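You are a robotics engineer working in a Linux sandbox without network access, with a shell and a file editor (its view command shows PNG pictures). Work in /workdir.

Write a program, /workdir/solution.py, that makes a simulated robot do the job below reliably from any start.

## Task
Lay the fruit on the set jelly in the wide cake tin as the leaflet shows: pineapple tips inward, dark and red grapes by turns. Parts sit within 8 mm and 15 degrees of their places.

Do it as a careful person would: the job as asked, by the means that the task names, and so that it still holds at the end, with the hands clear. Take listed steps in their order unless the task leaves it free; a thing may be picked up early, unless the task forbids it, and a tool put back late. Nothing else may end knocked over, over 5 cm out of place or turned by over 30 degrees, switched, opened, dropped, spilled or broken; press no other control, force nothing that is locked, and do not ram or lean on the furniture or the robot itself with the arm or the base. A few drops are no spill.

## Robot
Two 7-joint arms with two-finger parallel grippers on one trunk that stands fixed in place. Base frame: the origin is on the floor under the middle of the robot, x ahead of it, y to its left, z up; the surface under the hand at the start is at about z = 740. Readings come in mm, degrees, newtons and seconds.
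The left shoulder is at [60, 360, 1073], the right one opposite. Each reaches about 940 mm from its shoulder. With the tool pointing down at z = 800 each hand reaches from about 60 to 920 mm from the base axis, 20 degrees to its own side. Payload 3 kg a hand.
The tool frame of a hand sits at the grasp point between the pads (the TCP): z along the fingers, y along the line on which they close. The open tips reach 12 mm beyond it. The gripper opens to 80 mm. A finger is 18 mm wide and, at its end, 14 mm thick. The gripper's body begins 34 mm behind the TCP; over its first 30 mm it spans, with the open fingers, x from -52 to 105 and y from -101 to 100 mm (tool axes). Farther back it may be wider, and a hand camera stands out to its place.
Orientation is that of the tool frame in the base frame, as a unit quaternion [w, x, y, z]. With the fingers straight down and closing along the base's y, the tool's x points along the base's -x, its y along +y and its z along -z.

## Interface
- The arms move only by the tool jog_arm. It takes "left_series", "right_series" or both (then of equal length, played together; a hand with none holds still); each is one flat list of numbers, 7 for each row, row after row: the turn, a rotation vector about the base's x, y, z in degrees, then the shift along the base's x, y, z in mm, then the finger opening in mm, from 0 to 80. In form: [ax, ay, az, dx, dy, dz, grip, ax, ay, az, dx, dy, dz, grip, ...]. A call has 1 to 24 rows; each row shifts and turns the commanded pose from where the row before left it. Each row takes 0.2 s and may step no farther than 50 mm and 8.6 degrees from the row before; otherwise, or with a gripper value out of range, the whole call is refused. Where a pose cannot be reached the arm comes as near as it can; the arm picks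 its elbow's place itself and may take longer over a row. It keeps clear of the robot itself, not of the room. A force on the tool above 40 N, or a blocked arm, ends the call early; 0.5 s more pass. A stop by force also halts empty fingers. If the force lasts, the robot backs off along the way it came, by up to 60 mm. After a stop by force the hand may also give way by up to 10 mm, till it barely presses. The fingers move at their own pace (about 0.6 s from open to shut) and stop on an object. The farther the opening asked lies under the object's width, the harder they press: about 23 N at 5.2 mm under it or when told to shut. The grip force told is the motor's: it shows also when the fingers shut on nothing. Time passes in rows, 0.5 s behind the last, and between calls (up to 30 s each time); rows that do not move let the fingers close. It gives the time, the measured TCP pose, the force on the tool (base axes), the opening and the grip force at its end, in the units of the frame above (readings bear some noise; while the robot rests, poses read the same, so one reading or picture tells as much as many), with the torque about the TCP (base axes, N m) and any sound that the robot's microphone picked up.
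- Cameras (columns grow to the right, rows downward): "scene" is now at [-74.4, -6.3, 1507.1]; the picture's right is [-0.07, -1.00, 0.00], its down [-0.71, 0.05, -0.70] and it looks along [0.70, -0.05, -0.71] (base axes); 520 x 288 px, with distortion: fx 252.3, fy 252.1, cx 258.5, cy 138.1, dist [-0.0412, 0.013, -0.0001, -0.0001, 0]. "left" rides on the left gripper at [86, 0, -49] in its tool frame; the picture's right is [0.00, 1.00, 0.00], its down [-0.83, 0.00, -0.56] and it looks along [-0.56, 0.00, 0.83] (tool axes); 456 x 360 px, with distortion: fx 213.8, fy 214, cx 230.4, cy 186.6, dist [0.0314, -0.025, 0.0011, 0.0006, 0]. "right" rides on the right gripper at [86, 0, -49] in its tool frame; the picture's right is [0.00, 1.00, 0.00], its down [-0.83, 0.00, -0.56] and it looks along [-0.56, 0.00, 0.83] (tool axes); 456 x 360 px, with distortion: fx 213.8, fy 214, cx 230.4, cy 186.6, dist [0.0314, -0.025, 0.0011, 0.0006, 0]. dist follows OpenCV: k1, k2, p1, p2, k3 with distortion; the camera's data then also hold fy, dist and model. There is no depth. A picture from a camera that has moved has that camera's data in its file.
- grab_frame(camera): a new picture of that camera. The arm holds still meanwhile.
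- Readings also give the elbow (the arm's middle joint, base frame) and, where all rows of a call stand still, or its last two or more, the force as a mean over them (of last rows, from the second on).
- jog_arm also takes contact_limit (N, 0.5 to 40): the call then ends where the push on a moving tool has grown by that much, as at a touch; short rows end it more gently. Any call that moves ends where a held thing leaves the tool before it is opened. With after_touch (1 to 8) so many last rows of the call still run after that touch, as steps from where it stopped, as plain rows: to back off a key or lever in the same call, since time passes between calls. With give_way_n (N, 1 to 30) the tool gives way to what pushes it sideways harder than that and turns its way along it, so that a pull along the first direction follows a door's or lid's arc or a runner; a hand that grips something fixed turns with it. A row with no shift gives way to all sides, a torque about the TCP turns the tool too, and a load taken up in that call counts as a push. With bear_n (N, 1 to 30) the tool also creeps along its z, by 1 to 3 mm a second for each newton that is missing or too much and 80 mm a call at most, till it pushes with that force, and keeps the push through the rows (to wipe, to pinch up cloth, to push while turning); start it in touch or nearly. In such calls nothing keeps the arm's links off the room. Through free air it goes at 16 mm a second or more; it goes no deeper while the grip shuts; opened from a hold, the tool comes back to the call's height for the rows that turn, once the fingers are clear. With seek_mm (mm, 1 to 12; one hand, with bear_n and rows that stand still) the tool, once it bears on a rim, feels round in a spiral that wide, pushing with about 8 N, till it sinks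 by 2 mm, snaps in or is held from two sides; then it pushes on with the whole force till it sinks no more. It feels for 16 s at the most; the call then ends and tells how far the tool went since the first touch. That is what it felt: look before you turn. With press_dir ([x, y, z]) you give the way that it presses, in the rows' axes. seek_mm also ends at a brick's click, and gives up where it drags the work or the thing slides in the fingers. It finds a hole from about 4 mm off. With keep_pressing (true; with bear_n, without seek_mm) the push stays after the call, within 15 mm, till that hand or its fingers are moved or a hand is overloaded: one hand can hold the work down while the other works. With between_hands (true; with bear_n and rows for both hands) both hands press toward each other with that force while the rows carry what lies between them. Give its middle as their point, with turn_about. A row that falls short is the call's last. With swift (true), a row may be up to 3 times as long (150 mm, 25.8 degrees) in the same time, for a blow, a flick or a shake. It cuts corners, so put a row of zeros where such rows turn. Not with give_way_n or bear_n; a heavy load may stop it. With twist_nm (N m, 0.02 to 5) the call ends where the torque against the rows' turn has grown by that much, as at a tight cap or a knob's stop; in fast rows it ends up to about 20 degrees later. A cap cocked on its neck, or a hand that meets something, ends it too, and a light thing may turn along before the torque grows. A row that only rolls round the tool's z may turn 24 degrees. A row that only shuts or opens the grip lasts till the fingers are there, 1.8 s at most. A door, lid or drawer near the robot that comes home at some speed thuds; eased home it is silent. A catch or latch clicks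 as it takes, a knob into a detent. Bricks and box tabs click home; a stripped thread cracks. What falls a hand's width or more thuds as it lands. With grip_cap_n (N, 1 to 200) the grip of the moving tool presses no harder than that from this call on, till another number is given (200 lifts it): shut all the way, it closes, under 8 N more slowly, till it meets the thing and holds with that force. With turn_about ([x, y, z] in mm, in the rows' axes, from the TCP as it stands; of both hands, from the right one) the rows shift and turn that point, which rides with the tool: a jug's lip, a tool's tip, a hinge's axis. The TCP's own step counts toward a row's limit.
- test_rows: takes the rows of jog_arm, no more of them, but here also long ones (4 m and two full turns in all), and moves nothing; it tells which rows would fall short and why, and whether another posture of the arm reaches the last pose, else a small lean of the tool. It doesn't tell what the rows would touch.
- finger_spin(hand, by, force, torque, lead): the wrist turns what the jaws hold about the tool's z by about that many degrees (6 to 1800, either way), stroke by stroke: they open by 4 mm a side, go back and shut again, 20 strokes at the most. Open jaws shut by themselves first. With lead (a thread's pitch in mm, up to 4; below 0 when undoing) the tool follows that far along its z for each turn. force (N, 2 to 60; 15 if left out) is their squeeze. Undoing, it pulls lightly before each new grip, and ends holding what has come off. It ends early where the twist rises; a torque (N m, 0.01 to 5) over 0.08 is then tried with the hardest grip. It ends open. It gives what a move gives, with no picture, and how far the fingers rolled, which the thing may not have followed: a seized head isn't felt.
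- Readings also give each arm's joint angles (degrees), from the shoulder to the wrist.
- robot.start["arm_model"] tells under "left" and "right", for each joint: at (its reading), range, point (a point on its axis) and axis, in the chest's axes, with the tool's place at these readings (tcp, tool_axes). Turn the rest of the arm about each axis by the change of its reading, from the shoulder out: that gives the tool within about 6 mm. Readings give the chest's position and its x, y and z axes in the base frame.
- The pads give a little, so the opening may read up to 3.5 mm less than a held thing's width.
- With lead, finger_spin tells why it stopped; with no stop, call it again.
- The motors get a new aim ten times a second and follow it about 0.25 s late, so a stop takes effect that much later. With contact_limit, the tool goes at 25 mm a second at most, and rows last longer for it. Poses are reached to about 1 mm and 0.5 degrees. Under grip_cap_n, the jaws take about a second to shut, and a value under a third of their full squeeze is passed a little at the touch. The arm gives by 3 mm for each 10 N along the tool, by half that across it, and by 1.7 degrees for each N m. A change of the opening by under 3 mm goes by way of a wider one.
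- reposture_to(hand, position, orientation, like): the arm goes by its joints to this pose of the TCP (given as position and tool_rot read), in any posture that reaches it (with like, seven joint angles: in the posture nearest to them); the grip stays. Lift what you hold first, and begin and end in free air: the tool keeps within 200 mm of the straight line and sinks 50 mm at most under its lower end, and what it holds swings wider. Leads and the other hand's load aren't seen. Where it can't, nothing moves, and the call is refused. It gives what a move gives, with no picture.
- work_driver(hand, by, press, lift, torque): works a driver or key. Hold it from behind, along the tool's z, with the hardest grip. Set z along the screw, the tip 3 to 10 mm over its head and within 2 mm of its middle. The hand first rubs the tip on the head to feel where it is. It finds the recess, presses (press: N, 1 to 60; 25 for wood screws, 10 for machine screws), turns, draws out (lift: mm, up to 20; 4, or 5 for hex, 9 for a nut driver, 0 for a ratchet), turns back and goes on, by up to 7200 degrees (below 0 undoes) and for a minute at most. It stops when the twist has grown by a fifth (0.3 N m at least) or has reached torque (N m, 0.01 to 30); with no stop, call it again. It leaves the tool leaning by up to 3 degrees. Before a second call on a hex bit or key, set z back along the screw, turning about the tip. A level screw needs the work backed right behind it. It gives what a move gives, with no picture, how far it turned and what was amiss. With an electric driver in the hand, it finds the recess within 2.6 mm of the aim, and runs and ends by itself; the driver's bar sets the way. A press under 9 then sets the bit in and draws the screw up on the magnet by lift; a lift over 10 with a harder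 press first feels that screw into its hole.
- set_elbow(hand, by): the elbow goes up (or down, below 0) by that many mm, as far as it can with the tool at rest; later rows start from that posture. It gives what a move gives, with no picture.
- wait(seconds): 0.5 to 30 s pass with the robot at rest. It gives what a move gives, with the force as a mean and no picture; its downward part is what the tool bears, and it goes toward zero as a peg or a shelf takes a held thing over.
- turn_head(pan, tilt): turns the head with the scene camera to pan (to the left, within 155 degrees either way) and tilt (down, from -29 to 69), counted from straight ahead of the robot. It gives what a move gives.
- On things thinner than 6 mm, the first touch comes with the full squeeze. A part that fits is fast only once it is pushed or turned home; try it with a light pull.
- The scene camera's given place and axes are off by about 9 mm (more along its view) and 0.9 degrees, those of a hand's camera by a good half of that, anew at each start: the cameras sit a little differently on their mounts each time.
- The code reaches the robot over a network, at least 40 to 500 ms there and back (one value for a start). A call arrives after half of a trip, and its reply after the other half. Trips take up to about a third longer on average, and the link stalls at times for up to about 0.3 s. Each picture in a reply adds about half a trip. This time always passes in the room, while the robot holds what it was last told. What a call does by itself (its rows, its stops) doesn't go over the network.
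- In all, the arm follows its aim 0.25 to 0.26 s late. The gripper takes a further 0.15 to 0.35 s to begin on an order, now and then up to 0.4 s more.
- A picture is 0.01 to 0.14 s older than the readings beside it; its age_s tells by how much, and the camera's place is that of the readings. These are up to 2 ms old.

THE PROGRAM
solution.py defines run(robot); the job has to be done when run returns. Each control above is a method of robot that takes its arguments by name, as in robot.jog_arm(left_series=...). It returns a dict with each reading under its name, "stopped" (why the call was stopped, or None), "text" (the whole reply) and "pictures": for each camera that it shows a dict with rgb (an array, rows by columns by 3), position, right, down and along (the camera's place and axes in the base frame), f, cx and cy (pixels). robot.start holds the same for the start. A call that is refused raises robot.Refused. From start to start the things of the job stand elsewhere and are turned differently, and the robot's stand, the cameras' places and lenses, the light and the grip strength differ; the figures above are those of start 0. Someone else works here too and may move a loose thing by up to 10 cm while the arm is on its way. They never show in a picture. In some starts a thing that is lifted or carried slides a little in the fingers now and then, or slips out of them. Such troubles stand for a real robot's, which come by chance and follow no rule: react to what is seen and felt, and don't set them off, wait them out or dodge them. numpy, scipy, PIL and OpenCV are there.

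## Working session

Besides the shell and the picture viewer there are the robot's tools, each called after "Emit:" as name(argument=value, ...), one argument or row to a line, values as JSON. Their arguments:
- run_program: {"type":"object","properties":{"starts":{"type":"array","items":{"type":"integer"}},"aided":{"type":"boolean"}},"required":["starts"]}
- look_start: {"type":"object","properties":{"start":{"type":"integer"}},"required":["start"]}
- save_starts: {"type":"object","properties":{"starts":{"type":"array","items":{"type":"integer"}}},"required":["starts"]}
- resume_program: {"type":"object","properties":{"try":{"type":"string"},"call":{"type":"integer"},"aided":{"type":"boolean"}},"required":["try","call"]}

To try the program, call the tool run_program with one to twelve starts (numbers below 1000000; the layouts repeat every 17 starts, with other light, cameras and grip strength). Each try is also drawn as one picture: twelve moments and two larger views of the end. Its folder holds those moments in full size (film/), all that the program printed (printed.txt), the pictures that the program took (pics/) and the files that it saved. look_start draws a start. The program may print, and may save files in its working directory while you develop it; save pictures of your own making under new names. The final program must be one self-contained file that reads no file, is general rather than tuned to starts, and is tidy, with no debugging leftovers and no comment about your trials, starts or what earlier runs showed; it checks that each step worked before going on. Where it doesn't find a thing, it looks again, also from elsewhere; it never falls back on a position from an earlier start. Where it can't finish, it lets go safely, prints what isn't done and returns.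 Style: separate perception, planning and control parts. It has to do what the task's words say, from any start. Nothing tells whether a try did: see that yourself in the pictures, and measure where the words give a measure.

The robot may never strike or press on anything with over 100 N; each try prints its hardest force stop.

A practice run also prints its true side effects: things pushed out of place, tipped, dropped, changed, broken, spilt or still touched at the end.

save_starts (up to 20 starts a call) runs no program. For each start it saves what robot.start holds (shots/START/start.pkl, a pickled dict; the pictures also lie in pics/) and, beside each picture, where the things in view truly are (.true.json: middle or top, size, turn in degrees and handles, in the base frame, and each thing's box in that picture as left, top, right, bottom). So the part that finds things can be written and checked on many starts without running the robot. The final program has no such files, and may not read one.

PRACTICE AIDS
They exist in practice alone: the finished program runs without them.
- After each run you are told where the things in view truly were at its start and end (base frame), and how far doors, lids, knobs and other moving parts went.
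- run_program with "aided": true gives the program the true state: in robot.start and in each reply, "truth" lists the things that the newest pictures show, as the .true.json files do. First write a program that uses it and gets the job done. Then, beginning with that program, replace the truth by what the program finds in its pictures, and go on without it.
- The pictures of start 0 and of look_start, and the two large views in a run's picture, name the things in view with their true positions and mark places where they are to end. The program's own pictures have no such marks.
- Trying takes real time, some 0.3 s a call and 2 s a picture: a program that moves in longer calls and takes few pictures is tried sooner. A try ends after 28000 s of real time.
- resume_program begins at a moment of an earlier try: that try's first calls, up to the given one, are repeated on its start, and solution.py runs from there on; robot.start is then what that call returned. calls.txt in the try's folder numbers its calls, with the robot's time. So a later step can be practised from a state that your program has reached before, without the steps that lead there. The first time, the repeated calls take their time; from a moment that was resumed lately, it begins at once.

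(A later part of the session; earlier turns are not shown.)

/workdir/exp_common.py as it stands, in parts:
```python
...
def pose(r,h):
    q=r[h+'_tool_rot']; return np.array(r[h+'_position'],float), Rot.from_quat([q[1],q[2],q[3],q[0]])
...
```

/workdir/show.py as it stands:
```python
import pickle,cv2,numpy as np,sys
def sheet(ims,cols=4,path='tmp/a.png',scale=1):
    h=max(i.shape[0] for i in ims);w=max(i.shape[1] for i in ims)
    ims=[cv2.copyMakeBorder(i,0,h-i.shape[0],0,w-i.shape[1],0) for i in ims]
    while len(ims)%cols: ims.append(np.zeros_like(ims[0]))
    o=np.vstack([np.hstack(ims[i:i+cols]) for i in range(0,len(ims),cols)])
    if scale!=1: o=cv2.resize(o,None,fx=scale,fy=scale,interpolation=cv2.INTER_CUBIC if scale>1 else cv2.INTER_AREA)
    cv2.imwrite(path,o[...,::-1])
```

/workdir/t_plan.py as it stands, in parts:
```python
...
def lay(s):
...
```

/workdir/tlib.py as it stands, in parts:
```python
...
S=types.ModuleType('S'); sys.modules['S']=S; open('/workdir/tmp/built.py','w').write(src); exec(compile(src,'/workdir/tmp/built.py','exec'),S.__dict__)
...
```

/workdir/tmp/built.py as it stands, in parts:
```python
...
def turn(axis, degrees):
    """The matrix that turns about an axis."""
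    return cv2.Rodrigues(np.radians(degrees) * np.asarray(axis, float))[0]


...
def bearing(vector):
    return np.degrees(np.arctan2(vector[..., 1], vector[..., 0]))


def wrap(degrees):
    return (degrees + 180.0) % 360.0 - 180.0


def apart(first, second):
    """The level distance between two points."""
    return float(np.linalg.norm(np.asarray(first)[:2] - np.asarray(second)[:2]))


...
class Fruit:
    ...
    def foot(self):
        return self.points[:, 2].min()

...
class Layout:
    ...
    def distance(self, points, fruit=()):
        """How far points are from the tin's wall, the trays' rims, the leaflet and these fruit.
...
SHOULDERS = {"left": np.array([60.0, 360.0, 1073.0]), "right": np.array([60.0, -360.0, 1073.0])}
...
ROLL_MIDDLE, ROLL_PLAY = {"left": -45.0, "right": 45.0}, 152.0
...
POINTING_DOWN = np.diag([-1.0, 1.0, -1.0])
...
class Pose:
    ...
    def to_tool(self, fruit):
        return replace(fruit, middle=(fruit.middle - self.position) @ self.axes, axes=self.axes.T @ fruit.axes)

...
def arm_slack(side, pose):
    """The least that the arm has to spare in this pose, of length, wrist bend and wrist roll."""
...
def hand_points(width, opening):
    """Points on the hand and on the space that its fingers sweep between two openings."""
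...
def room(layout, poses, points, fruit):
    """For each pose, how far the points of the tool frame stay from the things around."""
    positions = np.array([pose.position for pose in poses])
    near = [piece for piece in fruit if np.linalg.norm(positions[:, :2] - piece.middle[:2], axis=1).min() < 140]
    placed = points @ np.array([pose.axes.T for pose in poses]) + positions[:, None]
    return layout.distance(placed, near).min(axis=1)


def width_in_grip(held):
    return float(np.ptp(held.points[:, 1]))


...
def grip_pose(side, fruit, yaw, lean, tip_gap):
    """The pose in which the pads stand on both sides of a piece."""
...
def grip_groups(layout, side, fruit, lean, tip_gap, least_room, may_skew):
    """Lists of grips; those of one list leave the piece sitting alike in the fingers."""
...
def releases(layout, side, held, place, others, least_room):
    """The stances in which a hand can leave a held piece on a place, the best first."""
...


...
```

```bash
    fitting_yaw = place.yaw - (0.0 if held.kind.is_round else Pose(np.zeros(3), 0.0, lean).to_base(held).yaw)
    turns = np.arange(-180, 180, 10) if held.kind.is_round or place.is_stopover else [0]
    poses = [release_pose(side, held, place, fitting_yaw + offset, lean) for offset in turns]
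    found = stances(layout, side, poses, held, others, RELEASE_SPARES, least_room, True)
    for stance in found:
        stance.cost += place.cost + (not held.kind.is_round) * abs(wrap(stance.pose.yaw - fitting_yaw)) / 120
    return sorted(found, key=lambda stance: stance.cost)


def styles(most_lean):
    """The ways to hold a piece, each with its lean, the fingertips' gap and a cost."""
    return [(lean, gap, abs(lean) / 15 + (gap - TIP_GAPS[0]) / 2.5)
            for lean in LEANS for gap in TIP_GAPS if lean <= most_lean]


def cheapest_first(batches):
    """Merge batches of moves by cost, working each out only when its least cost is due."""
    waiting = []
    for least_cost, work_out in sorted(batches, key=lambda batch: batch[0]):
        while waiting and waiting[0].cost <= least_cost + 0.3:
            yield heapq.heappop(waiting)
        for move in work_out():
            heapq.heappush(waiting, move)
    while waiting:
        yield heapq.heappop(waiting)


def moves(layout, hands, jobs, least_room, most_lean):
    """All moves for the jobs, the best first.  A job is a side, a piece, places and a cost."""
    def work_out(side, fruit, places, lean, gap, cost):
        others = [piece for piece in layout.fruit if piece is not fruit]
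        for grips in grip_groups(layout, side, fruit, lean, gap, least_room, places[0].is_stopover):
            grips = sorted(grips, key=lambda grip: grip.cost + abs(grip.pose.yaw - hands[side].yaw) / 400)[:6]
            held = grips[0].pose.to_tool(fruit)
            for place in places:
                for grip, release in product(grips, releases(layout, side, held, place, others, least_room)[:8]):
                    turning = abs(grip.pose.yaw - hands[side].yaw) + abs(release.pose.yaw - grip.pose.yaw)
                    yield Move(side, fruit, place, grip, release, cost + grip.cost + release.cost + turning / 400)

    return cheapest_first([(job_cost + cost, partial(work_out, side, fruit, places, lean, gap, job_cost + cost))
                           for side, fruit, places, job_cost in jobs if places
                           for lean, gap, cost in styles(most_lean)])


def serving_sides(layout, place, least_room, most_lean):
    """The hands that could lay a piece on a place, given a good grip."""
    piece = Fruit(place.kind, place.foot + Z_AXIS * place.kind.height / 2, turn(Z_AXIS, place.yaw))
    without = replace(layout, fruit=[fruit for fruit in layout.fruit if not overlap(fruit, piece)])
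    return [side for side in SIDES
            if any(next(grip_groups(without, side, piece, lean, TIP_GAPS[0], least_room, False), None)
                   for lean in LEANS if lean <= most_lean)]


def stopovers(layout, side, fruit, yaw, servers):
    """Free spots where one hand can put a piece down for one of the servers to take."""
    things = np.array([thing.middle[:2] for thing in (layout.tin, *layout.trays, *layout.fruit)], np.float32)
    spots = grid(layout.tin.middle, (330, 600), 30.0)
    known_table = cv2.convexHull(np.vstack([things, layout.tin.middle - (TIN_OUTER + 60, 0)]).astype(np.float32))
    others = [piece for piece in layout.fruit if piece is not fruit]
    free = layout.distance(np.c_[spots, np.full(len(spots), layout.table)], others)
    places = []
    for spot, space in zip(spots, free):
        reaches = {hand: apart(spot, SHOULDERS[hand]) for hand in SIDES}
        if (space > 40 and reaches[side] < EASY_REACH and not layout.in_tin(spot)
                and cv2.pointPolygonTest(known_table, tuple(map(float, spot)), True) > -30):
            too_far = max(0.0, min(reaches[server] for server in servers) - EASY_REACH)
            cost = apart(spot, fruit.middle) / 400 + max(0.0, 70 - space) / 30 + 3 * (too_far > 0) + too_far / 100
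            places.append(Place(fruit.kind, np.r_[spot, layout.floor_at(spot)], yaw, True, cost))
    chosen = []
    for place in sorted(places, key=lambda place: place.cost):
        if len(chosen) < 4 and all(apart(place.foot, other.foot) > 70 for other in chosen):
            chosen.append(place)
    return chosen


# ---- Routes and viewpoints --------------------------------------------------------

def hover(layout, pose):
    return pose.at_height(layout.table + CARRY_HEIGHT)


def route(layout, side, start, goal):
    """Poses that lead from one pose over the fruit to another, clear of the leaflet; None if none do."""
    points = hand_points(FULL_OPENING, FULL_OPENING)
    least_room = min(12.0, room(layout, [start, goal], points, ()).min() - 1.0)
    least_slack = min(0.0, arm_slack(side, start) - 1.0)

    def drawn_back(pose, by, direction):
        return Pose(pose.position - np.r_[by * heading(direction), 0.0], pose.yaw, pose.lean * max(0.0, 1 - by / 240))

    def ways_out(pose):
        yield 0.0, pose
        for by, direction in product((70, 140, 220), (0.0, azimuth(side, pose.position), *(-40.0, 40.0))):
            if is_clear(pose, drawn_back(pose, by, direction)):
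                yield by, drawn_back(pose, by, direction)

    def is_clear(first, last):
        count = int(first.steps_to(last, 12.0, 6.0)) + 2
        poses = [first.toward(last, share) for share in np.linspace(0, 1, count)]
        return (min(arm_slack(side, pose) for pose in poses) >= least_slack
                and room(layout, poses, points, ()).min() >= least_room)

    if is_clear(start, goal):
        return [goal]
    for (_, out), (_, back) in sorted(product(ways_out(start), ways_out(goal)), key=lambda way: way[0][0] + way[1][0]):
        if is_clear(out, back):
            return [out, back, goal]
    return None


def viewpoints(layout, side, point, height, wanted_yaw):
    """Poses from which a hand's camera sees the table round a point, the best first."""
    options = []
    for yaw, back in product(wanted_yaw + np.arange(-180, 180, 30), (0, 50, 100, 160, 220)):
        pose = rolled(side, np.r_[point[:2] - back * heading(yaw), layout.table + height + 0.4 * back], yaw)
        if arm_slack(side, pose) > 5 and room(layout, [pose], HAND_BODY, ())[0] > 15:
            options.append((back / 50 + abs(pose.yaw - wanted_yaw) / 120, pose))
    return [pose for _, pose in sorted(options, key=lambda option: option[0])]


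def calibration_poses(layout, side, fruit):
    """Close looks from several sides and slants at a spot with much fruit round it."""
    def looks(spot):
        ahead = azimuth(side, spot.middle)
        poses = []
        for yaw, lean, back, height in ((-90, 0, 0, 110), (0, -20, 45, 120), (0, 25, -50, 100),
                                        (90, 0, 0, 110), (4 * ROLL_MIDDLE[side], 0, 0, 110)):
            position = np.r_[spot.middle[:2] - back * heading(ahead + yaw), layout.table + height]
            poses.append(Pose(position, ahead + yaw, lean))
        return sorted(poses, key=lambda pose: pose.yaw * ROLL_MIDDLE[side])

    def company(spot):
        return sum(np.exp(-(apart(spot.middle, other.middle) / 150) ** 2) for other in fruit)

    for spot in sorted(fruit, key=company, reverse=True):
        poses = looks(spot)
        if min(arm_slack(side, pose) for pose in poses) > 5 and room(layout, poses, HAND_BODY, ()).min() > 40:
            yield poses


E
cat > src/d_ctrl.py <<'E'
# =============================================================================
# Control
# =============================================================================

MOST_ROWS, ROW_LENGTH, ROW_TURN = 24, 44.0, 8.0
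GRIP_FORCE, TOUCH_FORCE = 5.0, 1.5


class Interrupted(Exception):
    """A move did not go as planned; the scene has to be looked at again."""


class Arm:
    """One arm with its hand and camera.  Every move starts from the pose last measured."""

    def __init__(self, robot, side):
        self.robot, self.side, self.camera = robot, side, Camera()
        self.opening = FULL_OPENING
        self._read(robot.start)

    def _read(self, reply):
        w, x, y, z = reply[f"{self.side}_tool_rot"]
        self.axes = Rotation.from_quat([x, y, z, w]).as_matrix()
        self.width = reply[f"{self.side}_gripper_width"]
        yaw = bearing(self.axes[:, 1]) - 90
        lean = np.degrees(np.arctan2(-self.axes[:2, 2] @ heading(yaw), -self.axes[2, 2]))
        self.pose = rolled(self.side, reply[f"{self.side}_position"], yaw, lean)

    def _series(self, poses):
        position, axes, series = self.pose.position, self.axes, []
        for pose in poses:
            turning = Rotation.from_matrix(pose.axes @ axes.T).as_rotvec(degrees=True)
            series += [*turning, *(pose.position - position), self.opening]
            position, axes = pose.position, pose.axes
        return [round(float(number), 3) for number in series]

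    def _jog(self, series, **options):
        """Run rows; returns why they were stopped, or None."""
        for first in range(0, len(series), 7 * MOST_ROWS):
            reply = self.robot.jog_arm(**{f"{self.side}_series": series[first:first + 7 * MOST_ROWS]}, **options)
            self._read(reply)
            if reply["stopped"]:
                return reply["stopped"]
        return None

    def can_follow(self, poses):
        """Whether the arm itself finds all of these poses in reach, one after the other."""
        legs = []
        for first, last in zip([self.pose, *poses], poses):
            count = int(first.steps_to(last, 2000.0, 120.0)) + 1
            legs += [first.toward(last, (index + 1) / count) for index in range(count)]
        try:
            reply = self.robot.test_rows(**{f"{self.side}_series": self._series(legs[:MOST_ROWS])})
        except self.robot.Refused:
            return False
        return "fall short" not in reply["text"]

    def follow(self, poses, opening=None):
        """Go through the poses in free air, easing into and out of the motion."""
        self.opening = self.opening if opening is None else opening
        corners = [self.pose, *poses]
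        lengths = [first.steps_to(last, ROW_LENGTH, ROW_TURN) + 1e-6 for first, last in zip(corners, poses)]
        stations = np.r_[0, np.cumsum(lengths)]
        speeds = [min(1.0, 0.4 * (row + 1), 0.3 * (count - row))
                  for count in [int(stations[-1] + 2.6)] for row in range(count)]
        rows = []
        for station in np.cumsum(speeds) / sum(speeds) * stations[-1]:
            leg = min(np.searchsorted(stations, station) - 1, len(poses) - 1)
            rows.append(corners[leg].toward(corners[leg + 1], (station - stations[leg]) / lengths[leg]))
        stopped = self._jog(self._series(rows))
        if stopped or self.pose.steps_to(poses[-1], 12.0, 5.0) > 1:
            raise Interrupted(stopped or f"the {self.side} hand fell short")

    def settle(self, pose):
        """Go to a pose close by and take out what is left of the error."""
        for _ in range(3):
            if self.pose.steps_to(pose, 0.6, 0.7) <= 1:
                return
            self.follow([pose])

    def lower(self, z, gentle_from):
        """Go straight down to a height, creeping over the last part; returns whether something was touched."""
        top = self.pose.position[2]
        gentle_from = np.clip(gentle_from, z, top)
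        heights = np.r_[np.linspace(top, gentle_from, int((top - gentle_from) / ROW_LENGTH) + 2)[1:],
                        np.linspace(gentle_from, z, int((gentle_from - z) / 1.5) + 2)[1:]]
        series = [float(number) for step in np.diff(np.r_[top, heights]) for number in (0, 0, 0, 0, 0, step, self.opening)]
        return self._jog(series, contact_limit=TOUCH_FORCE) is not None

    def rise(self, z):
        if self.pose.position[2] < z - 0.5:
            self.follow([self.pose.at_height(z)])

    def set_opening(self, opening):
        """Open the fingers, or with 0 shut them softly on what is between them."""
        self.opening = float(np.clip(opening, 0.0, FULL_OPENING))
        self._jog([0.0] * 6 + [self.opening] + ([0.0] * 6 + [self.opening]) * 3, grip_cap_n=GRIP_FORCE)

    def look(self):
        picture = self.robot.grab_frame(camera=self.side)["pictures"][self.side]
        return View(picture, self.camera, self.pose.position, self.axes, self.width)


E
cat > src/e_job.py <<'E'
# =============================================================================
# The job
# =============================================================================

SURVEY_HEIGHT, INSPECTION_HEIGHT = 290.0, 160.0     # of the TCP over the table
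SURVEY_SPOTS = {"left": ((450, 580), (450, 250), (690, 250), (690, 580)),
                "right": ((450, -380), (450, -50), (690, -50), (690, -380))}
PARKED = {"left": Pose(np.array([350.0, 450.0, 1000.0])), "right": Pose(np.array([350.0, -450.0, 1000.0]))}
NEAT, PASSABLE = 0.5, 0.85                          # shares of the allowed shift and turn
MOST_MOVES = 90


class CannotFinish(Exception):
    """The job cannot go on."""


class Job:
    def __init__(self, robot):
        self.arms = {side: Arm(robot, side) for side in SIDES}
        self.layout = Layout()
        self.active = None
        self.stopovers_in_a_row = 0

    # ---- Getting about ------------------------------------------------------------

    def use(self, side):
        """The arm of that side, with the other one out of its way."""
        if self.active not in (None, side):
            self.park(self.arms[self.active])
        self.active = side
        return self.arms[side]

    def park(self, arm):
        arm.rise(self.layout.table + CARRY_HEIGHT)
        self.travel(arm, PARKED[arm.side], FULL_OPENING)

    def travel(self, arm, goal, opening=None):
        way = route(self.layout, arm.side, arm.pose, goal)
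        if way is None:
            raise Interrupted(f"no clear way for the {arm.side} hand")
        arm.follow(way, opening)

    def look_from(self, arm, poses):
        """A picture from the first of these poses that the hand can get to, or None."""
        arm.rise(self.layout.table + CARRY_HEIGHT)
        for pose in poses[:8]:
            way = route(self.layout, arm.side, arm.pose, pose)
            if way and arm.can_follow(way):
                arm.follow(way)
                return arm.look()
        return None

    # ---- Finding things -----------------------------------------------------------

    def sweep(self, side, spots, yaw=0.0):
        """Pictures from high over the table."""
        arm = self.use(side)
        views = [self.look_from(arm, [rolled(side, np.r_[spot, self.layout.table + SURVEY_HEIGHT], yaw)])
                 for spot in spots]
        return [view for view in views if view]

    def survey(self):
        """Find all things, and how each camera sits on its hand."""
        layout = self.layout
        for arm in self.arms.values():
            self.park(arm)
        views = {side: self.sweep(side, SURVEY_SPOTS[side]) for side in SIDES}
        for side in SIDES:
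            self.arms[side].camera.table_colour = measure_table_colour(views[side])
        find_footings(layout, views["left"] + views["right"])
        for yaw in (90.0, -90.0):
            if layout.tin is None or layout.leaflet is None:
                for side in SIDES:
                    views[side] += self.sweep(side, SURVEY_SPOTS[side], yaw)
                find_footings(layout, views["left"] + views["right"])
        if layout.tin is None or layout.leaflet is None:
            raise CannotFinish("the tin or the leaflet was not found")
        high_views = views["left"] + views["right"]
        layout.table += np.mean([self.calibrate(side, views[side]) for side in reversed(SIDES)])
        for side in SIDES:
            calibrate(self.arms[side].camera, views[side], layout, heights_known=True)
        self.follow_footings(high_views, always=True)
        for view in views["left"] + views["right"]:
            update_fruit(layout, view)

    def calibrate(self, side, views):
        """Add close pictures to the views till they give the camera's mounting; returns the table's rise."""
        arm = self.use(side)
        sightings = [(view, fruit) for view in views for fruit in find_fruit(view, self.layout)]
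        fruit = [group[0][1] for group in group_sightings(sightings, 26.0)]
        for poses in islice(calibration_poses(self.layout, side, fruit), 3):
            close_views = [view for view in (self.look_from(arm, [pose]) for pose in poses) if view]
            rise = calibrate(arm.camera, views + close_views, self.layout, heights_known=False)
            if rise is not None:
                views += close_views
                return rise
        raise CannotFinish(f"the {side} camera could not be calibrated")

    def follow_footings(self, views, always=False):
        """Find anew those of tin, leaflet and trays that are in view and not where they were."""
        layout = self.layout

        def followed(wire, footing):
            if wire_in_view(views, wire, footing, layout.table) < 0.35:
                return footing
            if not always and still_there(views, wire, footing, layout.table):
                return footing
            return follow_footing(views, wire, footing, layout.table) or footing

        layout.leaflet = followed(LEAFLET_WIRE, layout.leaflet)
        layout.trays = [followed(TRAY_WIRE, tray) for tray in layout.trays]
        self.shift_tin(followed(TIN_WIRE, layout.tin))

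    def shift_tin(self, tin):
        """Take over a new place of the tin; if it has been moved, the fruit in it has gone along."""
        layout = self.layout
        shift = np.r_[tin.middle - layout.tin.middle, 0.0]
        if np.linalg.norm(shift) > 4.0:
            layout.fruit = [replace(fruit, middle=fruit.middle + shift, sharpness=0.0)
                            if layout.in_tin(fruit.middle) else fruit for fruit in layout.fruit]
        layout.tin = tin

    def look_around(self, arm, point):
        """After a surprise: look at the table round a point from two sides."""
        views = []
        for yaw in (azimuth(arm.side, point), azimuth(arm.side, point) + 2.6 * ROLL_MIDDLE[arm.side]):
            views.append(self.look_from(arm, viewpoints(self.layout, arm.side, point, 210.0, yaw)))
        views = [view for view in views if view]
        if views:
            self.follow_footings(views)
        for view in views:
            update_fruit(self.layout, view)

    def search_fruit(self, kind, wanted):
        """Look over the whole table, from new sides each time, till enough pieces of a kind are known."""
        for yaw, side in product((0.0, 90.0, -90.0, 180.0), SIDES):
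            views = self.sweep(side, SURVEY_SPOTS[side], yaw)
            if views:
                self.follow_footings(views)
            for view in views:
                update_fruit(self.layout, view)
            if sum(fruit.kind is kind for fruit in self.layout.fruit) >= wanted:
                return
        raise CannotFinish(f"a {kind.name} was not found")

    def inspect_tin(self, arm, with_fruit=True):
        """Measure the tin, and the fruit in it, from above."""
        layout = self.layout
        before = layout.tin.middle
        for height in (INSPECTION_HEIGHT, SURVEY_HEIGHT - 50, INSPECTION_HEIGHT, SURVEY_HEIGHT):
            view = self.look_from(arm, viewpoints(layout, arm.side, layout.tin.middle, height, arm.pose.yaw))
            tin = view and follow_footing([view], TIN_WIRE, layout.tin, layout.table)
            if tin:
                was_centred = apart(tin.middle, layout.tin.middle) < 25
                self.shift_tin(tin)
                if was_centred and height == INSPECTION_HEIGHT:
                    break
        if not tin:
            raise CannotFinish("the tin was not found again")
        if with_fruit:
            update_fruit(layout, view)
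            if apart(before, tin.middle) > 4.0:
                layout.pattern_angle += pattern_twist(layout)

    # ---- Choosing a move ------------------------------------------------------------

    def first_possible(self, options, tries=14):
        """The first of these moves whose ways are clear and that the arm can follow."""
        layout = self.layout
        for move in islice(options, tries):
            arm, grip, release = self.arms[move.side], move.grip.pose, move.release.pose
            way_there = route(layout, move.side, arm.pose, hover(layout, grip))
            way_on = way_there and route(layout, move.side, hover(layout, grip), hover(layout, release))
            if way_on and arm.can_follow([*way_there, grip, hover(layout, grip), *way_on, release]):
                return move
        return None

    def choose_move(self, places, pieces, sides=SIDES):
        """A move that lays one of the pieces on one of the places, or brings it nearer to that."""
        layout = self.layout
        hands = {side: arm.pose for side, arm in self.arms.items()}
        for least_room, most_lean in ((2.0, 20), (0.5, 30), (-3.0, 45)):
            jobs = [(side, fruit, places, 0.5 * (side != self.active)) for side in sides for fruit in pieces]
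            move = self.first_possible(moves(layout, hands, jobs, least_room, most_lean))
            servers = move is None and serving_sides(layout, places[0], least_room, most_lean)
            if servers and self.stopovers_in_a_row < 4:
                jobs = [(side, fruit, stopovers(layout, side, fruit, places[0].yaw, servers), cost)
                        for side, fruit, _, cost in jobs]
                move = self.first_possible(moves(layout, hands, jobs, least_room, max(LEANS)), tries=30)
            if move:
                return move
        return None

    # ---- Taking and laying a piece ----------------------------------------------------

    def approach(self, move, places):
        """Bring the hand over the piece and settle the move by a close look."""
        layout, arm = self.layout, self.use(move.side)
        for _ in range(3):
            self.travel(arm, hover(layout, move.grip.pose), move.grip.opening)
            expected = move.fruit
            expected.sharpness = 0.0
            update_fruit(layout, arm.look())
            seen = [fruit for fruit in layout.fruit if fruit.kind is expected.kind and fruit.sharpness > 0
                    and apart(fruit.middle, expected.middle) < 12]
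            if not seen:
                layout.fruit = [fruit for fruit in layout.fruit if fruit is not expected]
                raise Interrupted(f"the {expected.kind.name} is not where it was")
            move = self.choose_move(places, seen[:1], [arm.side])
            if move is None:
                raise Interrupted(f"no grip is left on the {expected.kind.name}")
            if arm.pose.steps_to(hover(layout, move.grip.pose), 20.0, 45.0) <= 1:
                break
        self.travel(arm, hover(layout, move.grip.pose), move.grip.opening)
        return move

    def take(self, arm, move):
        """Grip and lift the piece; returns it as it sits in the fingers."""
        layout, pose = self.layout, move.grip.pose
        held = pose.to_tool(move.fruit)
        arm.settle(hover(layout, pose))
        if abs(arm.width - move.grip.opening) > 1.5:
            arm.set_opening(move.grip.opening)
        if arm.lower(pose.position[2], pose.position[2] + 4):
            if arm.pose.position[2] > pose.position[2] + 2.5:
                raise Interrupted("the fingers met something on their way down")
            arm.rise(arm.pose.position[2] + 1.5)
        arm.set_opening(0.0)
        if not 0.65 < arm.width / width_in_grip(held) < 1.15:
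            arm.set_opening(move.grip.opening)
            raise Interrupted(f"the fingers did not get the {held.kind.name}")
        layout.fruit = [fruit for fruit in layout.fruit if fruit is not move.fruit]
        arm.rise(layout.table + CARRY_HEIGHT)
        return held

    def choose_release(self, arm, held, place):
        """The best stance over a place that the hand can get to with what it holds."""
        layout = self.layout
        for least_room in (2.0, 0.5, -3.0):
            options = releases(layout, arm.side, held, place, layout.fruit, least_room)
            for release in sorted(options, key=lambda stance: stance.cost + abs(stance.pose.yaw - arm.pose.yaw) / 400)[:8]:
                way = route(layout, arm.side, arm.pose, hover(layout, release.pose))
                if way and arm.can_follow([*way, release.pose]):
                    return release
        return None

    def deliver(self, arm, held, move):
        """Carry a piece over its place and lay it down."""
        layout, place, release = self.layout, move.place, move.release
        for _ in range(4):
            self.travel(arm, hover(layout, release.pose))
            view = arm.look()
            held = self.check_hold(arm, view, held)
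            if not place.is_stopover and not still_there([view], TIN_WIRE, layout.tin, layout.table):
                offset = place.foot[:2] - layout.tin.middle
                self.inspect_tin(arm, with_fruit=False)
                place = replace(place, foot=np.r_[layout.tin.middle + offset, place.foot[2]])
            release = self.choose_release(arm, held, place)
            if release is None:
                place, release = self.choose_stopover(arm, held)
            if arm.pose.steps_to(hover(layout, release.pose), 25.0, 45.0) <= 1:
                break
        self.travel(arm, hover(layout, release.pose))
        self.set_down(arm, held, place, release)

    def choose_stopover(self, arm, held):
        for place in stopovers(self.layout, arm.side, arm.pose.to_base(held), 0.0, [arm.side]):
            release = self.choose_release(arm, held, place)
            if release:
                return place, release
        raise CannotFinish(f"there is no room to put the {held.kind.name} down")

    def check_hold(self, arm, view, held):
        """The piece as it now sits in the fingers."""
        if arm.width < 0.5 * width_in_grip(held):
            raise Interrupted(f"the {held.kind.name} has slipped out")
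        fit = fit_held(view, arm.pose.to_base(held))
        if fit.support < 0.5:
            return held
        seen = arm.pose.to_tool(fit)
        if abs(level_lean(seen) - level_lean(held)) < 6:
            seen.axes = turn(Y_AXIS, level_lean(seen) - level_lean(held)) @ seen.axes
        return seen

    def set_down(self, arm, held, place, release):
        """Lower the piece till it touches, put right what a look shows amiss, and let go."""
        layout, pose = self.layout, release.pose
        arm.settle(hover(layout, pose))
        for last_try in (False, False, True):
            height = pose.position[2]
            touched = arm.lower(height - 7, height + 6)
            if not touched or arm.pose.position[2] > height + 9:
                raise Interrupted(f"the {held.kind.name} did not come down on its place")
            lying = arm.pose.to_base(held)
            lying = Fruit(held.kind, np.r_[lying.middle[:2], place.foot[2] + held.kind.height / 2], turn(Z_AXIS, lying.yaw))
            fit = fit_lying([arm.look()], lying, search=4.0)
            if fit.support > 0.5:
                lying = fit
            if last_try or place.is_stopover or place.misfit(lying) < NEAT / 2:
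                break
            held = arm.pose.to_tool(lying)
            turning = 0.0 if held.kind.is_round else wrap(place.yaw - lying.yaw)
            pose = release_pose(arm.side, held, place, arm.pose.yaw + turning, arm.pose.lean)
            points = hand_points(round(arm.width), round(release.opening))
            if arm_slack(arm.side, pose) < -5 or room(layout, [pose], points, layout.fruit)[0] < 0:
                break
            arm.rise(pose.position[2] + 4)
            arm.settle(pose.at_height(pose.position[2] + 4))
        arm.set_opening(release.opening)
        layout.fruit.append(replace(lying, sharpness=0.0))
        arm.rise(layout.table + CARRY_HEIGHT)
        update_fruit(layout, arm.look())

    def recover(self, arm):
        """Get the hand clear and empty after an interruption, and see what has become of things."""
        layout, point = self.layout, arm.pose.position
        arm.rise(layout.table + CARRY_HEIGHT)
        arm.set_opening(FULL_OPENING)
        self.look_around(arm, point)

    # ---- The steps of the leaflet -------------------------------------------------------

    def lay_one(self, step, tolerance):
        layout = self.layout
        places, pieces = sort_out(layout, step, tolerance)
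        if not pieces:
            self.search_fruit(KINDS[step], len(LEAFLET_STEPS[step][2]))
            return
        pieces = [fruit for fruit in pieces if layout.in_tin(fruit.middle)] or pieces
        move = self.choose_move(places, pieces)
        if move is None:
            raise CannotFinish(f"no way was found to lay a {KINDS[step].name}")
        arm = self.use(move.side)
        try:
            move = self.approach(move, places)
            self.stopovers_in_a_row = (self.stopovers_in_a_row + 1) * move.place.is_stopover
            self.deliver(arm, self.take(arm, move), move)
        except Interrupted as reason:
            print(f"Looking again: {reason}.")
            self.recover(arm)

    def first_open_step(self, current):
        for step in range(len(LEAFLET_STEPS)):
            if sort_out(self.layout, step, NEAT if step >= current else PASSABLE)[0]:
                return step
        return None

    def lay_fruit(self):
        current, inspected = 0, False
        for _ in range(MOST_MOVES):
            step = self.first_open_step(current)
            if (step != current or self.active is None) and not inspected:
                self.inspect_tin(self.use("left"))
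                inspected = True
            elif step is None:
                return
            else:
                current, inspected = max(current, step), False
                self.lay_one(step, NEAT if step == current else PASSABLE)
        raise CannotFinish("too many tries were needed")


def run(robot):
    job = Job(robot)
    try:
        job.survey()
        job.inspect_tin(job.use("left"))
        job.lay_fruit()
        print("The fruit lies in the tin as the leaflet shows.")
    except (CannotFinish, Interrupted) as reason:
        print(f"Not finished: {reason}.")
    for arm in job.arms.values():
        job.park(arm)
E
./build.sh
cat > t_plan.py <<'E'
from tlib import *
import time
def lay(s):
    d=pickle.load(open(f'tmp/lay{s}.pkl','rb'))
    return S.Layout(d['table'],S.Footing(**d['tin']),S.Footing(**d['leaflet']),[S.Footing(**t) for t in d['trays'][:2]],[S.Fruit(S.KINDS[k],m,a) for k,m,a in d['fruit']])
class FA:
    def __init__(s,side): s.side=side; s.pose=S.PARKED[side]
    def can_follow(s,p): return True
if __name__=='__main__':
  for s in map(int,sys.argv[1:]):
    j=S.Job.__new__(S.Job); j.layout=L=lay(s); j.arms={h:FA(h) for h in S.SIDES}; j.active='left'; j.stopovers_in_a_row=0
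    out=[]; t0=time.time(); tm=0
    for n in range(50):
        step=j.first_open_step(0)
        if step is None: break
        pl,pc=S.sort_out(L,step,.5); t1=time.time(); m=j.choose_move(pl,pc); tm=max(tm,time.time()-t1)
        if m is None: out.append(f'STUCK {S.KINDS[step].name} {[f.middle.round() for f in pc]}'); break
        if m.side!=j.active: j.arms[j.active].pose=S.PARKED[j.active]
        j.active=m.side; j.arms[m.side].pose=S.hover(L,m.release.pose); j.stopovers_in_a_row=(j.stopovers_in_a_row+1)*m.place.is_stopover
        L.fruit.remove(m.fruit); L.fruit.append(m.release.pose.to_base(m.grip.pose.to_tool(m.fruit)))
        gap=m.grip.pose.position[2]-m.fruit.foot
        out.append(m.fruit.kind.name[0]+m.side[0].upper()+('*' if m.place.is_stopover else '')+(f'/{m.grip.pose.lean:.0f}' if m.grip.pose.lean else '')+(f'^{gap:.0f}' if gap>17.6 or (gap>15 and not m.grip.pose.lean) else '')+(f'[{m.grip.cost:.1f}]' if m.grip.cost>2 else ''))
    print(s,len(out),' '.join(out),'t%.0f max%.0f'%(time.time()-t0,tm),flush=True)
E
export OMP_NUM_THREADS=1 OPENBLAS_NUM_THREADS=1; (timeout 550 python3 t_plan.py 0 1 2 3 4 5 6 7 8 > tmp/o1 2>&1 & timeout 550 python3 t_plan.py 9 10 11 12 13 14 15 16 >tmp/o2 2>&1; wait; cat tmp/o1 tmp/o2)
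```

```text
0 20 sL*/38 sL pL pL pL pL pL pL/10 kL/-10 kL/20 kR/-10 kR/-10 kR/-10 kL/20 dL dL/10[3.1] dL/-10^22[2.2] rL rR rR/-10 t29 max10
1 16 sL/20 pL pL pL pL pL pL kL/-10 kL/10 kL/10 kR/-10 kR/10 kL/-10^22 dL dL STUCK dark grape half [array([905., 417., 748.])] t46 max13
2 17 sL pL pL pL pL pL pL kL/10 kL/-10 kL/-10 kL/-10 kR/-10 kR*/38 kR/-10 dR dR STUCK dark grape half [array([909., 378., 748.])] t45 max16
3 21 sL pL pL pL pL pL pL kL/-10 kL/10 kL/-10 kL/-10 kL/-10 kL/-10^22 dL dL dL*/45 dL rL rL rL*/38 rL t39 max14
4 19 sL pL pL pL pL pL pR/10 kR/10 kR/-10 kR/-10 kR/-10 kL/-10 kR/20 dL dL dL/10 rL rR/20 rR/20^20 t39 max16
5 7 sL/10 pL pL pL pL pL/10 STUCK pineapple wedge [array([891., 499., 748.])] t6 max5
6 9 sL pL pL pL pL* pL pL*^21 pL STUCK pineapple wedge [array([911., 299., 747.])] t4 max2
7 20 sL/-10 pL pL pL pL pL^21 pL* pL kL/-10 kL/-10 kL/10 kR/-10 kR^21 kR^21 dL dL dL/20 rL rL rR t36 max13
8 13 sL/20 pL pL pL pL pL/10 pL^21 kL/-10 kL/-10 kR/10 kR/-10 kR/-10 STUCK kiwi round [array([ 918., -172.,  746.])] t28 max12
9 13 sL/-10 pL pL pL pL pL pL/20 kL/-10 kL/-10 kL/-10 kR/10 kR/-10 STUCK kiwi round [array([ 888., -174.,  747.])] t42 max15
10 8 sL/10[2.5] pL pL pL pL/20^20 pL*[3.7] pL STUCK pineapple wedge [array([902., 469., 747.])] t5 max4
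11 21 sL pL pL pL pL pL^21 pL* pL kL/10 kL/-10 kL/10 kR/-10 kR/-10 kR* kL/10 dL dL dL rL rR rR/-10 t49 max17
12 21 sL pL pL pL pL pL/10[2.2] pL*/38[3.2] pL kL/10 kL/-10 kR/-10 kR/-10 kL^21 kR*/20 kL/10 dL dL dL rL rL rL/20^23 t29 max11
13 22 sL*/30 sL pL pL pL pL pL pL/-10 kL/-10 kL/-10 kL/10 kL/10 kR/-10 kR* kL/10 dL dL dL rL rL/-10^22 rR* rL t36 max12
14 1 STUCK strawberry [array([921., 425., 758.])] t1 max1
15 22 sL pL pL pL pL pL pL*/38[3.1] pL kL/-10 kL/10 kL/10 kL/20 kR/-10 kR* kL/10 dL dL dL rL rR/20 rR*[2.3] rL t40 max13
16 20 sL pL pL pL pL pL pL*/-10[2.8] pL kL/10 kL/-10 kL/10 kL/-10 kR/-10 kL/-10 dL dL dL rL rR rR/-10 t48 max17
```

```bash
cd /workdir && cat > t_far.py <<'E'
from t_plan import *
for s,xy,side in ((1,(905,417),'left'),(5,(891,499),'left'),(6,(911,299),'left'),(8,(918,-172),'right'),(10,(902,469),'left'),(14,(921,425),'left')):
    L=lay(s); f=min(L.fruit,key=lambda f:S.apart(f.middle,xy)); print(s,f.kind.name,'yaw %.0f'%f.yaw,'reach %.0f'%S.apart(f.middle,S.SHOULDERS[side]),'leaflet side',L.leaflet.middle+[0,210],L.leaflet.middle[1]-210)
    for lean in (20,30,38,45):
        G=[g for gs in S.grip_groups(L,side,f,lean,2.0,0.5,True) for g in gs]
        if not G: continue
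        g=G[0]; held=g.pose.to_tool(f)
        P=S.stopovers(L,side,f,0,['left'])
        R=[S.releases(L,side,held,p,[x for x in L.fruit if x is not f],0.5) for p in P]
        print('  ',lean,[(round(g.pose.yaw),round(g.cost,1),round(S.arm_slack(side,g.pose)),round(S.arm_slack(side,S.hover(L,g.pose)))) for g in G][:6],[p.foot[:2].round().tolist() for p in P],[len(r) for r in R],'way',[S.route(L,side,S.PARKED[side],S.hover(L,g.pose)) is not None for g in G][:6])
E
python3 t_far.py
```

```text
1 dark grape half yaw 0 reach 846 leaflet side [923.7 347.3] -72.69999999999999
5 pineapple wedge yaw -13 reach 843 leaflet side [911.7 409. ] -11.0
6 pineapple wedge yaw -89 reach 853 leaflet side [916.7 261.3] -158.7
8 kiwi round yaw 0 reach 878 leaflet side [920.3 322.3] -97.7
10 pineapple wedge yaw -164 reach 849 leaflet side [912.6 409.6] -10.400000000000006
14 strawberry yaw 0 reach 864 leaflet side [920.7 323.7] -96.3
```

```bash
cd /workdir && cat > t_far.py <<'E'
from t_plan import *
for s,xy,side in ((1,(905,417),'left'),(6,(911,299),'left'),(8,(918,-172),'right'),(14,(921,425),'left')):
    L=lay(s); f=min(L.fruit,key=lambda f:S.apart(f.middle,xy)); print(s,f.kind.name,'yaw %.0f'%f.yaw,'reach %.0f'%S.apart(f.middle,S.SHOULDERS[side]),'leaflet side',L.leaflet.middle+[0,210],L.leaflet.middle[1]-210)
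    Y=np.arange(100,270,10); print('     ',' '.join('%8d'%y for y in Y))
    for lean in (20,30,38,45):
        P=[S.grip_pose(side,f,y,lean,2) for y in Y]; w=round(S.width_in_grip(P[0].to_tool(f)))
        R=S.room(L,P,S.hand_points(w,w+7),[x for x in L.fruit if x is not f])
        print('  ',lean,' '.join('%4.0f/%3.0f'%(S.arm_slack(side,p),r) for p,r in zip(P,R)))
E
python3 t_far.py
```

```text
1 dark grape half yaw 0 reach 846 leaflet side [923.7 347.3] -72.69999999999999
           100      110      120      130      140      150      160      170      180      190      200      210      220      230      240      250      260
   20  -52/-23  -40/-21  -30/-17  -21/-11  -35/ -4  -23/-16  -12/-26    0/-38    3/-38    2/-42    1/-43   -3/-45   -8/-46  -15/-47  -23/-47  -32/-38  -43/-29
   30  -53/-13  -37/-13  -22/-13   -9/ -8  -41/ -1  -29/-10  -17/-22   -3/-35   11/-38   21/-42   19/-44   15/-49    8/-53   -1/-56  -12/-54  -26/-49  -41/-47
   38  -57/-15  -37/-15  -19/-17   -3/ -8  -47/ -3  -36/ -9  -22/-19   -7/-30   10/-38   28/-43   28/-45   24/-51   17/-54    7/-55   -6/-63  -22/-60  -41/-55
   45  -61/-16  -38/-16  -17/-17    1/ -8  -53/ -5  -43/-10  -30/-15  -13/-27    8/-38   22/-43   26/-45   29/-53   23/-54   12/-59   -3/-68  -21/-64  -43/-60
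6 pineapple wedge yaw -89 reach 853 leaflet side [916.7 261.3] -158.7
           100      110      120      130      140      150      160      170      180      190      200      210      220      230      240      250      260
   20  -47/-53  -35/-52  -27/-51  -19/-45  -26/-33  -14/-34   -6/-43   -4/-54   -4/-68   -6/-69   -9/-72  -14/-73  -21/-61  -30/-58  -40/-54  -51/-48  -62/-49
   30  -45/-39  -28/-41  -16/-38  -13/-33  -31/-26  -19/-30   -6/-37    8/-48   15/-61   13/-70    9/-73    2/-75   -7/-67  -18/-68  -32/-59  -48/-56  -64/-57
   38  -45/-26  -25/-28  -10/-26   -7/-22  -38/-17  -25/-26  -10/-33    7/-44   24/-56   22/-70   19/-74   12/-76    2/-71  -12/-69  -29/-66  -48/-61  -67/-64
   45  -46/-15  -24/-16   -6/-15   -1/-12  -45/-14  -32/-23  -16/-31    4/-41   23/-53   26/-68   24/-75   17/-77    7/-75   -8/-70  -27/-69  -49/-66  -71/-69
8 kiwi round yaw 0 reach 878 leaflet side [920.3 322.3] -97.7
           100      110      120      130      140      150      160      170      180      190      200      210      220      230      240      250      260
   20  -93/-25  -81/-18  -70/-27  -60/-40  -51/-46  -43/-45  -37/-42  -33/-38  -30/-35  -29/-34  -29/-31  -31/-21  -35/ -8  -40/ -5  -47/-12  -56/-17  -65/-19
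   30  -99/-36  -82/-30  -66/-37  -52/-52  -39/-49  -28/-47  -20/-45  -14/-39  -11/-35  -10/-33  -10/-29  -13/-15  -21/ -4  -33/  6  -33/  1  -45/ -3  -59/ -4
   38 -106/-44  -85/-36  -65/-44  -47/-61  -32/-54  -20/-47  -11/-47   -5/-39   -1/-35   -0/-32   -1/-25  -13/-11  -27/ -1  -40/ 11  -26/ 12  -39/ 10  -56/ 10
   45 -112/-52  -88/-44  -65/-50  -45/-66  -28/-58  -14/-49   -5/-48    0/-40    3/-35    3/-32    0/-22  -19/ -8  -34/  2  -46/ 14  -21/ 23  -36/ 22  -55/ 22
14 strawberry yaw 0 reach 864 leaflet side [920.7 323.7] -96.3
           100      110      120      130      140      150      160      170      180      190      200      210      220      230      240      250      260
   20  -69/  9  -58/ 10  -48/ 14  -39/ 20  -35/ 13  -24/  4  -19/ -3  -16/ -6  -15/ -7  -15/-13  -17/-19  -20/-21  -25/-25  -32/-26  -40/-21  -49/ -8  -60/-15
   30  -71/ 18  -55/ 21  -40/ 23  -27/ 24  -41/ 18  -30/  7  -17/ -0   -4/ -5    4/ -7    4/-15    2/-21   -2/-29   -9/-32  -18/-38  -29/-40  -42/-27  -57/-31
   38  -75/ 18  -55/ 21  -36/ 20  -21/ 11  -47/ 11  -36/ 10  -23/  2   -8/ -4    9/ -7   13/-16   11/-23    7/-34    1/-36   -9/-45  -23/-52  -39/-41  -57/-44
   45  -79/ 14  -56/ 15  -35/ 18  -17/  8  -54/ -4  -43/-10  -30/ -8  -13/ -8    7/ -7   17/-17   16/-25   13/-33    6/-41   -4/-52  -19/-60  -37/-49  -59/-50
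```

```bash
cd /workdir
cat > t_far.py <<'E'
from t_plan import *
from itertools import product
def slack(side,pos,A):
    ts=S.SHOULDERS[side]-pos+207*A[:,2]; above=-ts@A[:,2]; aside=ts@A[:,:2]
    span=np.hypot(above,np.linalg.norm(aside)-88); roll=S.bearing(aside)
    return 714-span, 164-abs(S.wrap(roll-S.ROLL_MIDDLE[side]))
CASES=((1,(905,417),'left'),(2,(909,378),'left'),(5,(891,499),'left'),(6,(911,299),'left'),(8,(918,-172),'right'),(9,(888,-174),'right'),(10,(902,469),'left'),(14,(921,425),'left'))
for s,xy,side in CASES[int(sys.argv[1])::2]:
    L=lay(s); f=min(L.fruit,key=lambda f:S.apart(f.middle,xy)); print(s,f.kind.name,'yaw %.0f'%f.yaw,'reach %.0f'%S.apart(f.middle,S.SHOULDERS[side]))
    others=[x for x in L.fruit if x is not f and S.apart(x.middle,f.middle)<150]
    for rolls in ((0,),(-7,7),(-14,14),(-21,21)):
        res=[]
        for yaw,lean,roll in product(range(0,360,6),(-15,0,15,30,38,45,52),rolls):
            A=S.turn(S.Z_AXIS,yaw)@S.turn(S.Y_AXIS,lean)@S.POINTING_DOWN@S.turn(S.X_AXIS,roll)
            w=np.ptp((f.points-f.middle)@A[:,1]); c=np.r_[A[:2,1]/np.linalg.norm(A[:2,1]),0]
            for op,sg in ((w+8,0),(60,1),(60,-1),(80,1),(80,-1)):
                off=sg*((op-w)/2-3)
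                P=S.hand_points(round(w),round(op))@A.T
                pos=np.r_[f.middle[:2],f.foot+2-P[len(S.HAND_BODY):,2].min()]+off*c
                sl,rl=slack(side,pos,A)
                if sl<0 or rl<4: continue
                body=(P[:len(S.HAND_BODY),2]+pos[2]).min()-L.table
                if body<3: continue
                n=len(P)-len(S.HAND_BODY); tips=[(P[len(S.HAND_BODY)+k*n//2:][:n//2,2]+pos[2]).min()-f.foot for k in(0,1)]
                if max(tips)>f.kind.height-4: continue
                r=L.distance(P+pos,others).min()
                res.append((round(min(r,sl+3)),round(r),round(sl),round(rl),yaw,lean,roll,round(op),round(off),round(max(tips))))
        res.sort(reverse=True)
        print('  ',rolls[-1],'any',res[:2],' centred',[r for r in res if r[8]==0][:1])
E
echo "(score,room,slack,rollslack,yaw,lean,bank,opening,offset,uppertip)"; python3 t_far.py 0 > tmp/o1 & python3 t_far.py 1 > tmp/o2; wait; cat tmp/o1 tmp/o2
```

```text
(score,room,slack,rollslack,yaw,lean,bank,opening,offset,uppertip)
1 dark grape half yaw 0 reach 846
   0 any [(4, 4, 10, 26, 120, 45, 0, 80, 27, 2), (2, 2, 19, 21, 126, 45, 0, 80, 27, 2)]  centred [(-2, -2, 9, 5, 138, 38, 0, 29, 0, 2)]
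   7 any [(8, 10, 5, 128, 288, -15, -7, 80, -26, 10), (7, 7, 8, 135, 294, -15, -7, 80, -26, 10)]  centred [(-1, -1, 16, 9, 132, 38, 7, 29, 0, 6)]
   14 any [(7, 7, 4, 143, 300, -15, -14, 29, 0, 11), (4, 13, 1, 135, 294, -15, -14, 29, 0, 11)]  centred [(7, 7, 4, 143, 300, -15, -14, 29, 0, 11)]
   21 any []  centred []
5 pineapple wedge yaw -13 reach 843
   0 any [(8, 8, 15, 4, 138, 30, 0, 80, 20, 2), (7, 7, 8, 10, 132, 30, 0, 80, 19, 2)]  centred [(-1, -1, 13, 5, 144, 38, 0, 39, 0, 2)]
   7 any [(9, 9, 47, 15, 144, 52, 7, 80, 22, 7), (9, 9, 41, 10, 156, 52, -7, 80, 22, 7)]  centred [(7, 7, 9, 9, 132, 30, 7, 44, 0, 8)]
   14 any [(1, 1, 32, 8, 162, 52, -14, 60, 12, 11), (0, 0, 46, 13, 144, 52, 14, 60, 12, 11)]  centred [(-2, -2, 39, 13, 144, 52, 14, 38, 0, 9)]
   21 any []  centred []
8 kiwi round yaw 0 reach 878
   0 any [(3, 13, 0, 6, 234, 45, 0, 80, -16, 2), (-12, -12, 4, 14, 198, 45, 0, 80, 16, 2)]  centred [(-16, -16, 5, 4, 204, 45, 0, 49, 0, 2)]
   7 any [(11, 14, 8, 17, 240, 52, -7, 80, -16, 8), (9, 9, 11, 11, 234, 52, -7, 80, -16, 8)]  centred [(6, 6, 5, 4, 228, 52, -7, 50, 0, 7)]
   14 any []  centred []
   21 any []  centred []
10 pineapple wedge yaw -164 reach 849
   0 any [(6, 6, 4, 19, 132, 45, 0, 60, 7, 2), (1, 1, 12, 14, 138, 45, 0, 60, 7, 2)]  centred [(-1, -1, 7, 14, 138, 45, 0, 47, 0, 2)]
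   7 any [(8, 8, 11, 29, 126, 52, 7, 60, 7, 7), (5, 5, 4, 23, 126, 45, 7, 49, 0, 7)]  centred [(5, 5, 4, 23, 126, 45, 7, 49, 0, 7)]
   14 any [(5, 6, 2, 15, 150, 52, -14, 49, 0, 11), (1, 1, 10, 33, 120, 52, 14, 49, 0, 11)]  centred [(5, 6, 2, 15, 150, 52, -14, 49, 0, 11)]
   21 any []  centred []
2 dark grape half yaw 0 reach 849
   0 any [(10, 10, 7, 14, 132, 45, 0, 29, 0, 2), (4, 4, 15, 9, 138, 45, 0, 29, 0, 2)]  centred [(10, 10, 7, 14, 132, 45, 0, 29, 0, 2)]
   7 any [(7, 7, 9, 32, 114, 52, 7, 60, 16, 6), (6, 8, 3, 13, 144, 52, -7, 60, -16, 6)]  centred [(6, 6, 11, 6, 144, 45, -7, 29, 0, 5)]
   14 any [(9, 9, 7, 28, 120, 52, 14, 60, -16, 10), (8, 8, 6, 23, 120, 45, 14, 60, -16, 11)]  centred [(1, 1, 24, 16, 126, 45, 14, 29, 0, 9)]
   21 any []  centred []
6 pineapple wedge yaw -89 reach 853
   0 any [(-8, -8, 4, 10, 132, 45, 0, 60, -8, 2), (-10, -10, 10, 9, 132, 45, 0, 45, 0, 2)]  centred [(-10, -10, 10, 9, 132, 45, 0, 45, 0, 2)]
   7 any [(-2, -2, 3, 25, 120, 52, 7, 60, -9, 7), (-5, -5, 12, 20, 126, 52, 7, 60, -8, 7)]  centred [(-7, -7, 6, 6, 138, 45, -7, 46, 0, 7)]
   14 any [(-6, -6, 8, 11, 144, 52, -14, 47, 0, 11), (-8, -8, 16, 7, 150, 52, -14, 48, 0, 11)]  centred [(-6, -6, 8, 11, 144, 52, -14, 47, 0, 11)]
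   21 any []  centred []
9 kiwi round yaw 0 reach 849
   0 any [(16, 19, 13, 7, 234, 45, 0, 60, 6, 2), (15, 15, 18, 7, 234, 45, 0, 49, 0, 2)]  centred [(15, 15, 18, 7, 234, 45, 0, 49, 0, 2)]
   7 any [(23, 23, 21, 18, 240, 52, -7, 60, 6, 7), (22, 22, 19, 12, 228, 52, 7, 50, 0, 7)]  centred [(22, 22, 19, 12, 228, 52, 7, 50, 0, 7)]
   14 any []  centred []
   21 any []  centred []
14 strawberry yaw 0 reach 864
   0 any [(11, 11, 14, 19, 180, 38, 0, 80, -19, 2), (11, 11, 11, 9, 174, 38, 0, 80, -19, 2)]  centred [(-4, -4, 4, 6, 168, 30, 0, 44, 0, 2)]
   7 any [(15, 17, 12, 9, 180, 38, -7, 80, -19, 9), (14, 14, 15, 19, 186, 38, -7, 80, -19, 9)]  centred [(1, 1, 3, 15, 132, 45, 7, 44, 0, 7)]
   14 any [(17, 20, 14, 9, 186, 38, -14, 80, -19, 16), (15, 15, 18, 18, 192, 38, -14, 80, -19, 16)]  centred [(13, 16, 10, 6, 132, 38, 14, 44, 0, 12)]
   21 any [(19, 22, 16, 8, 192, 38, -21, 80, -19, 22), (18, 18, 20, 17, 198, 38, -21, 80, -19, 22)]  centred [(15, 18, 12, 18, 120, 38, 21, 44, 0, 17)]
```

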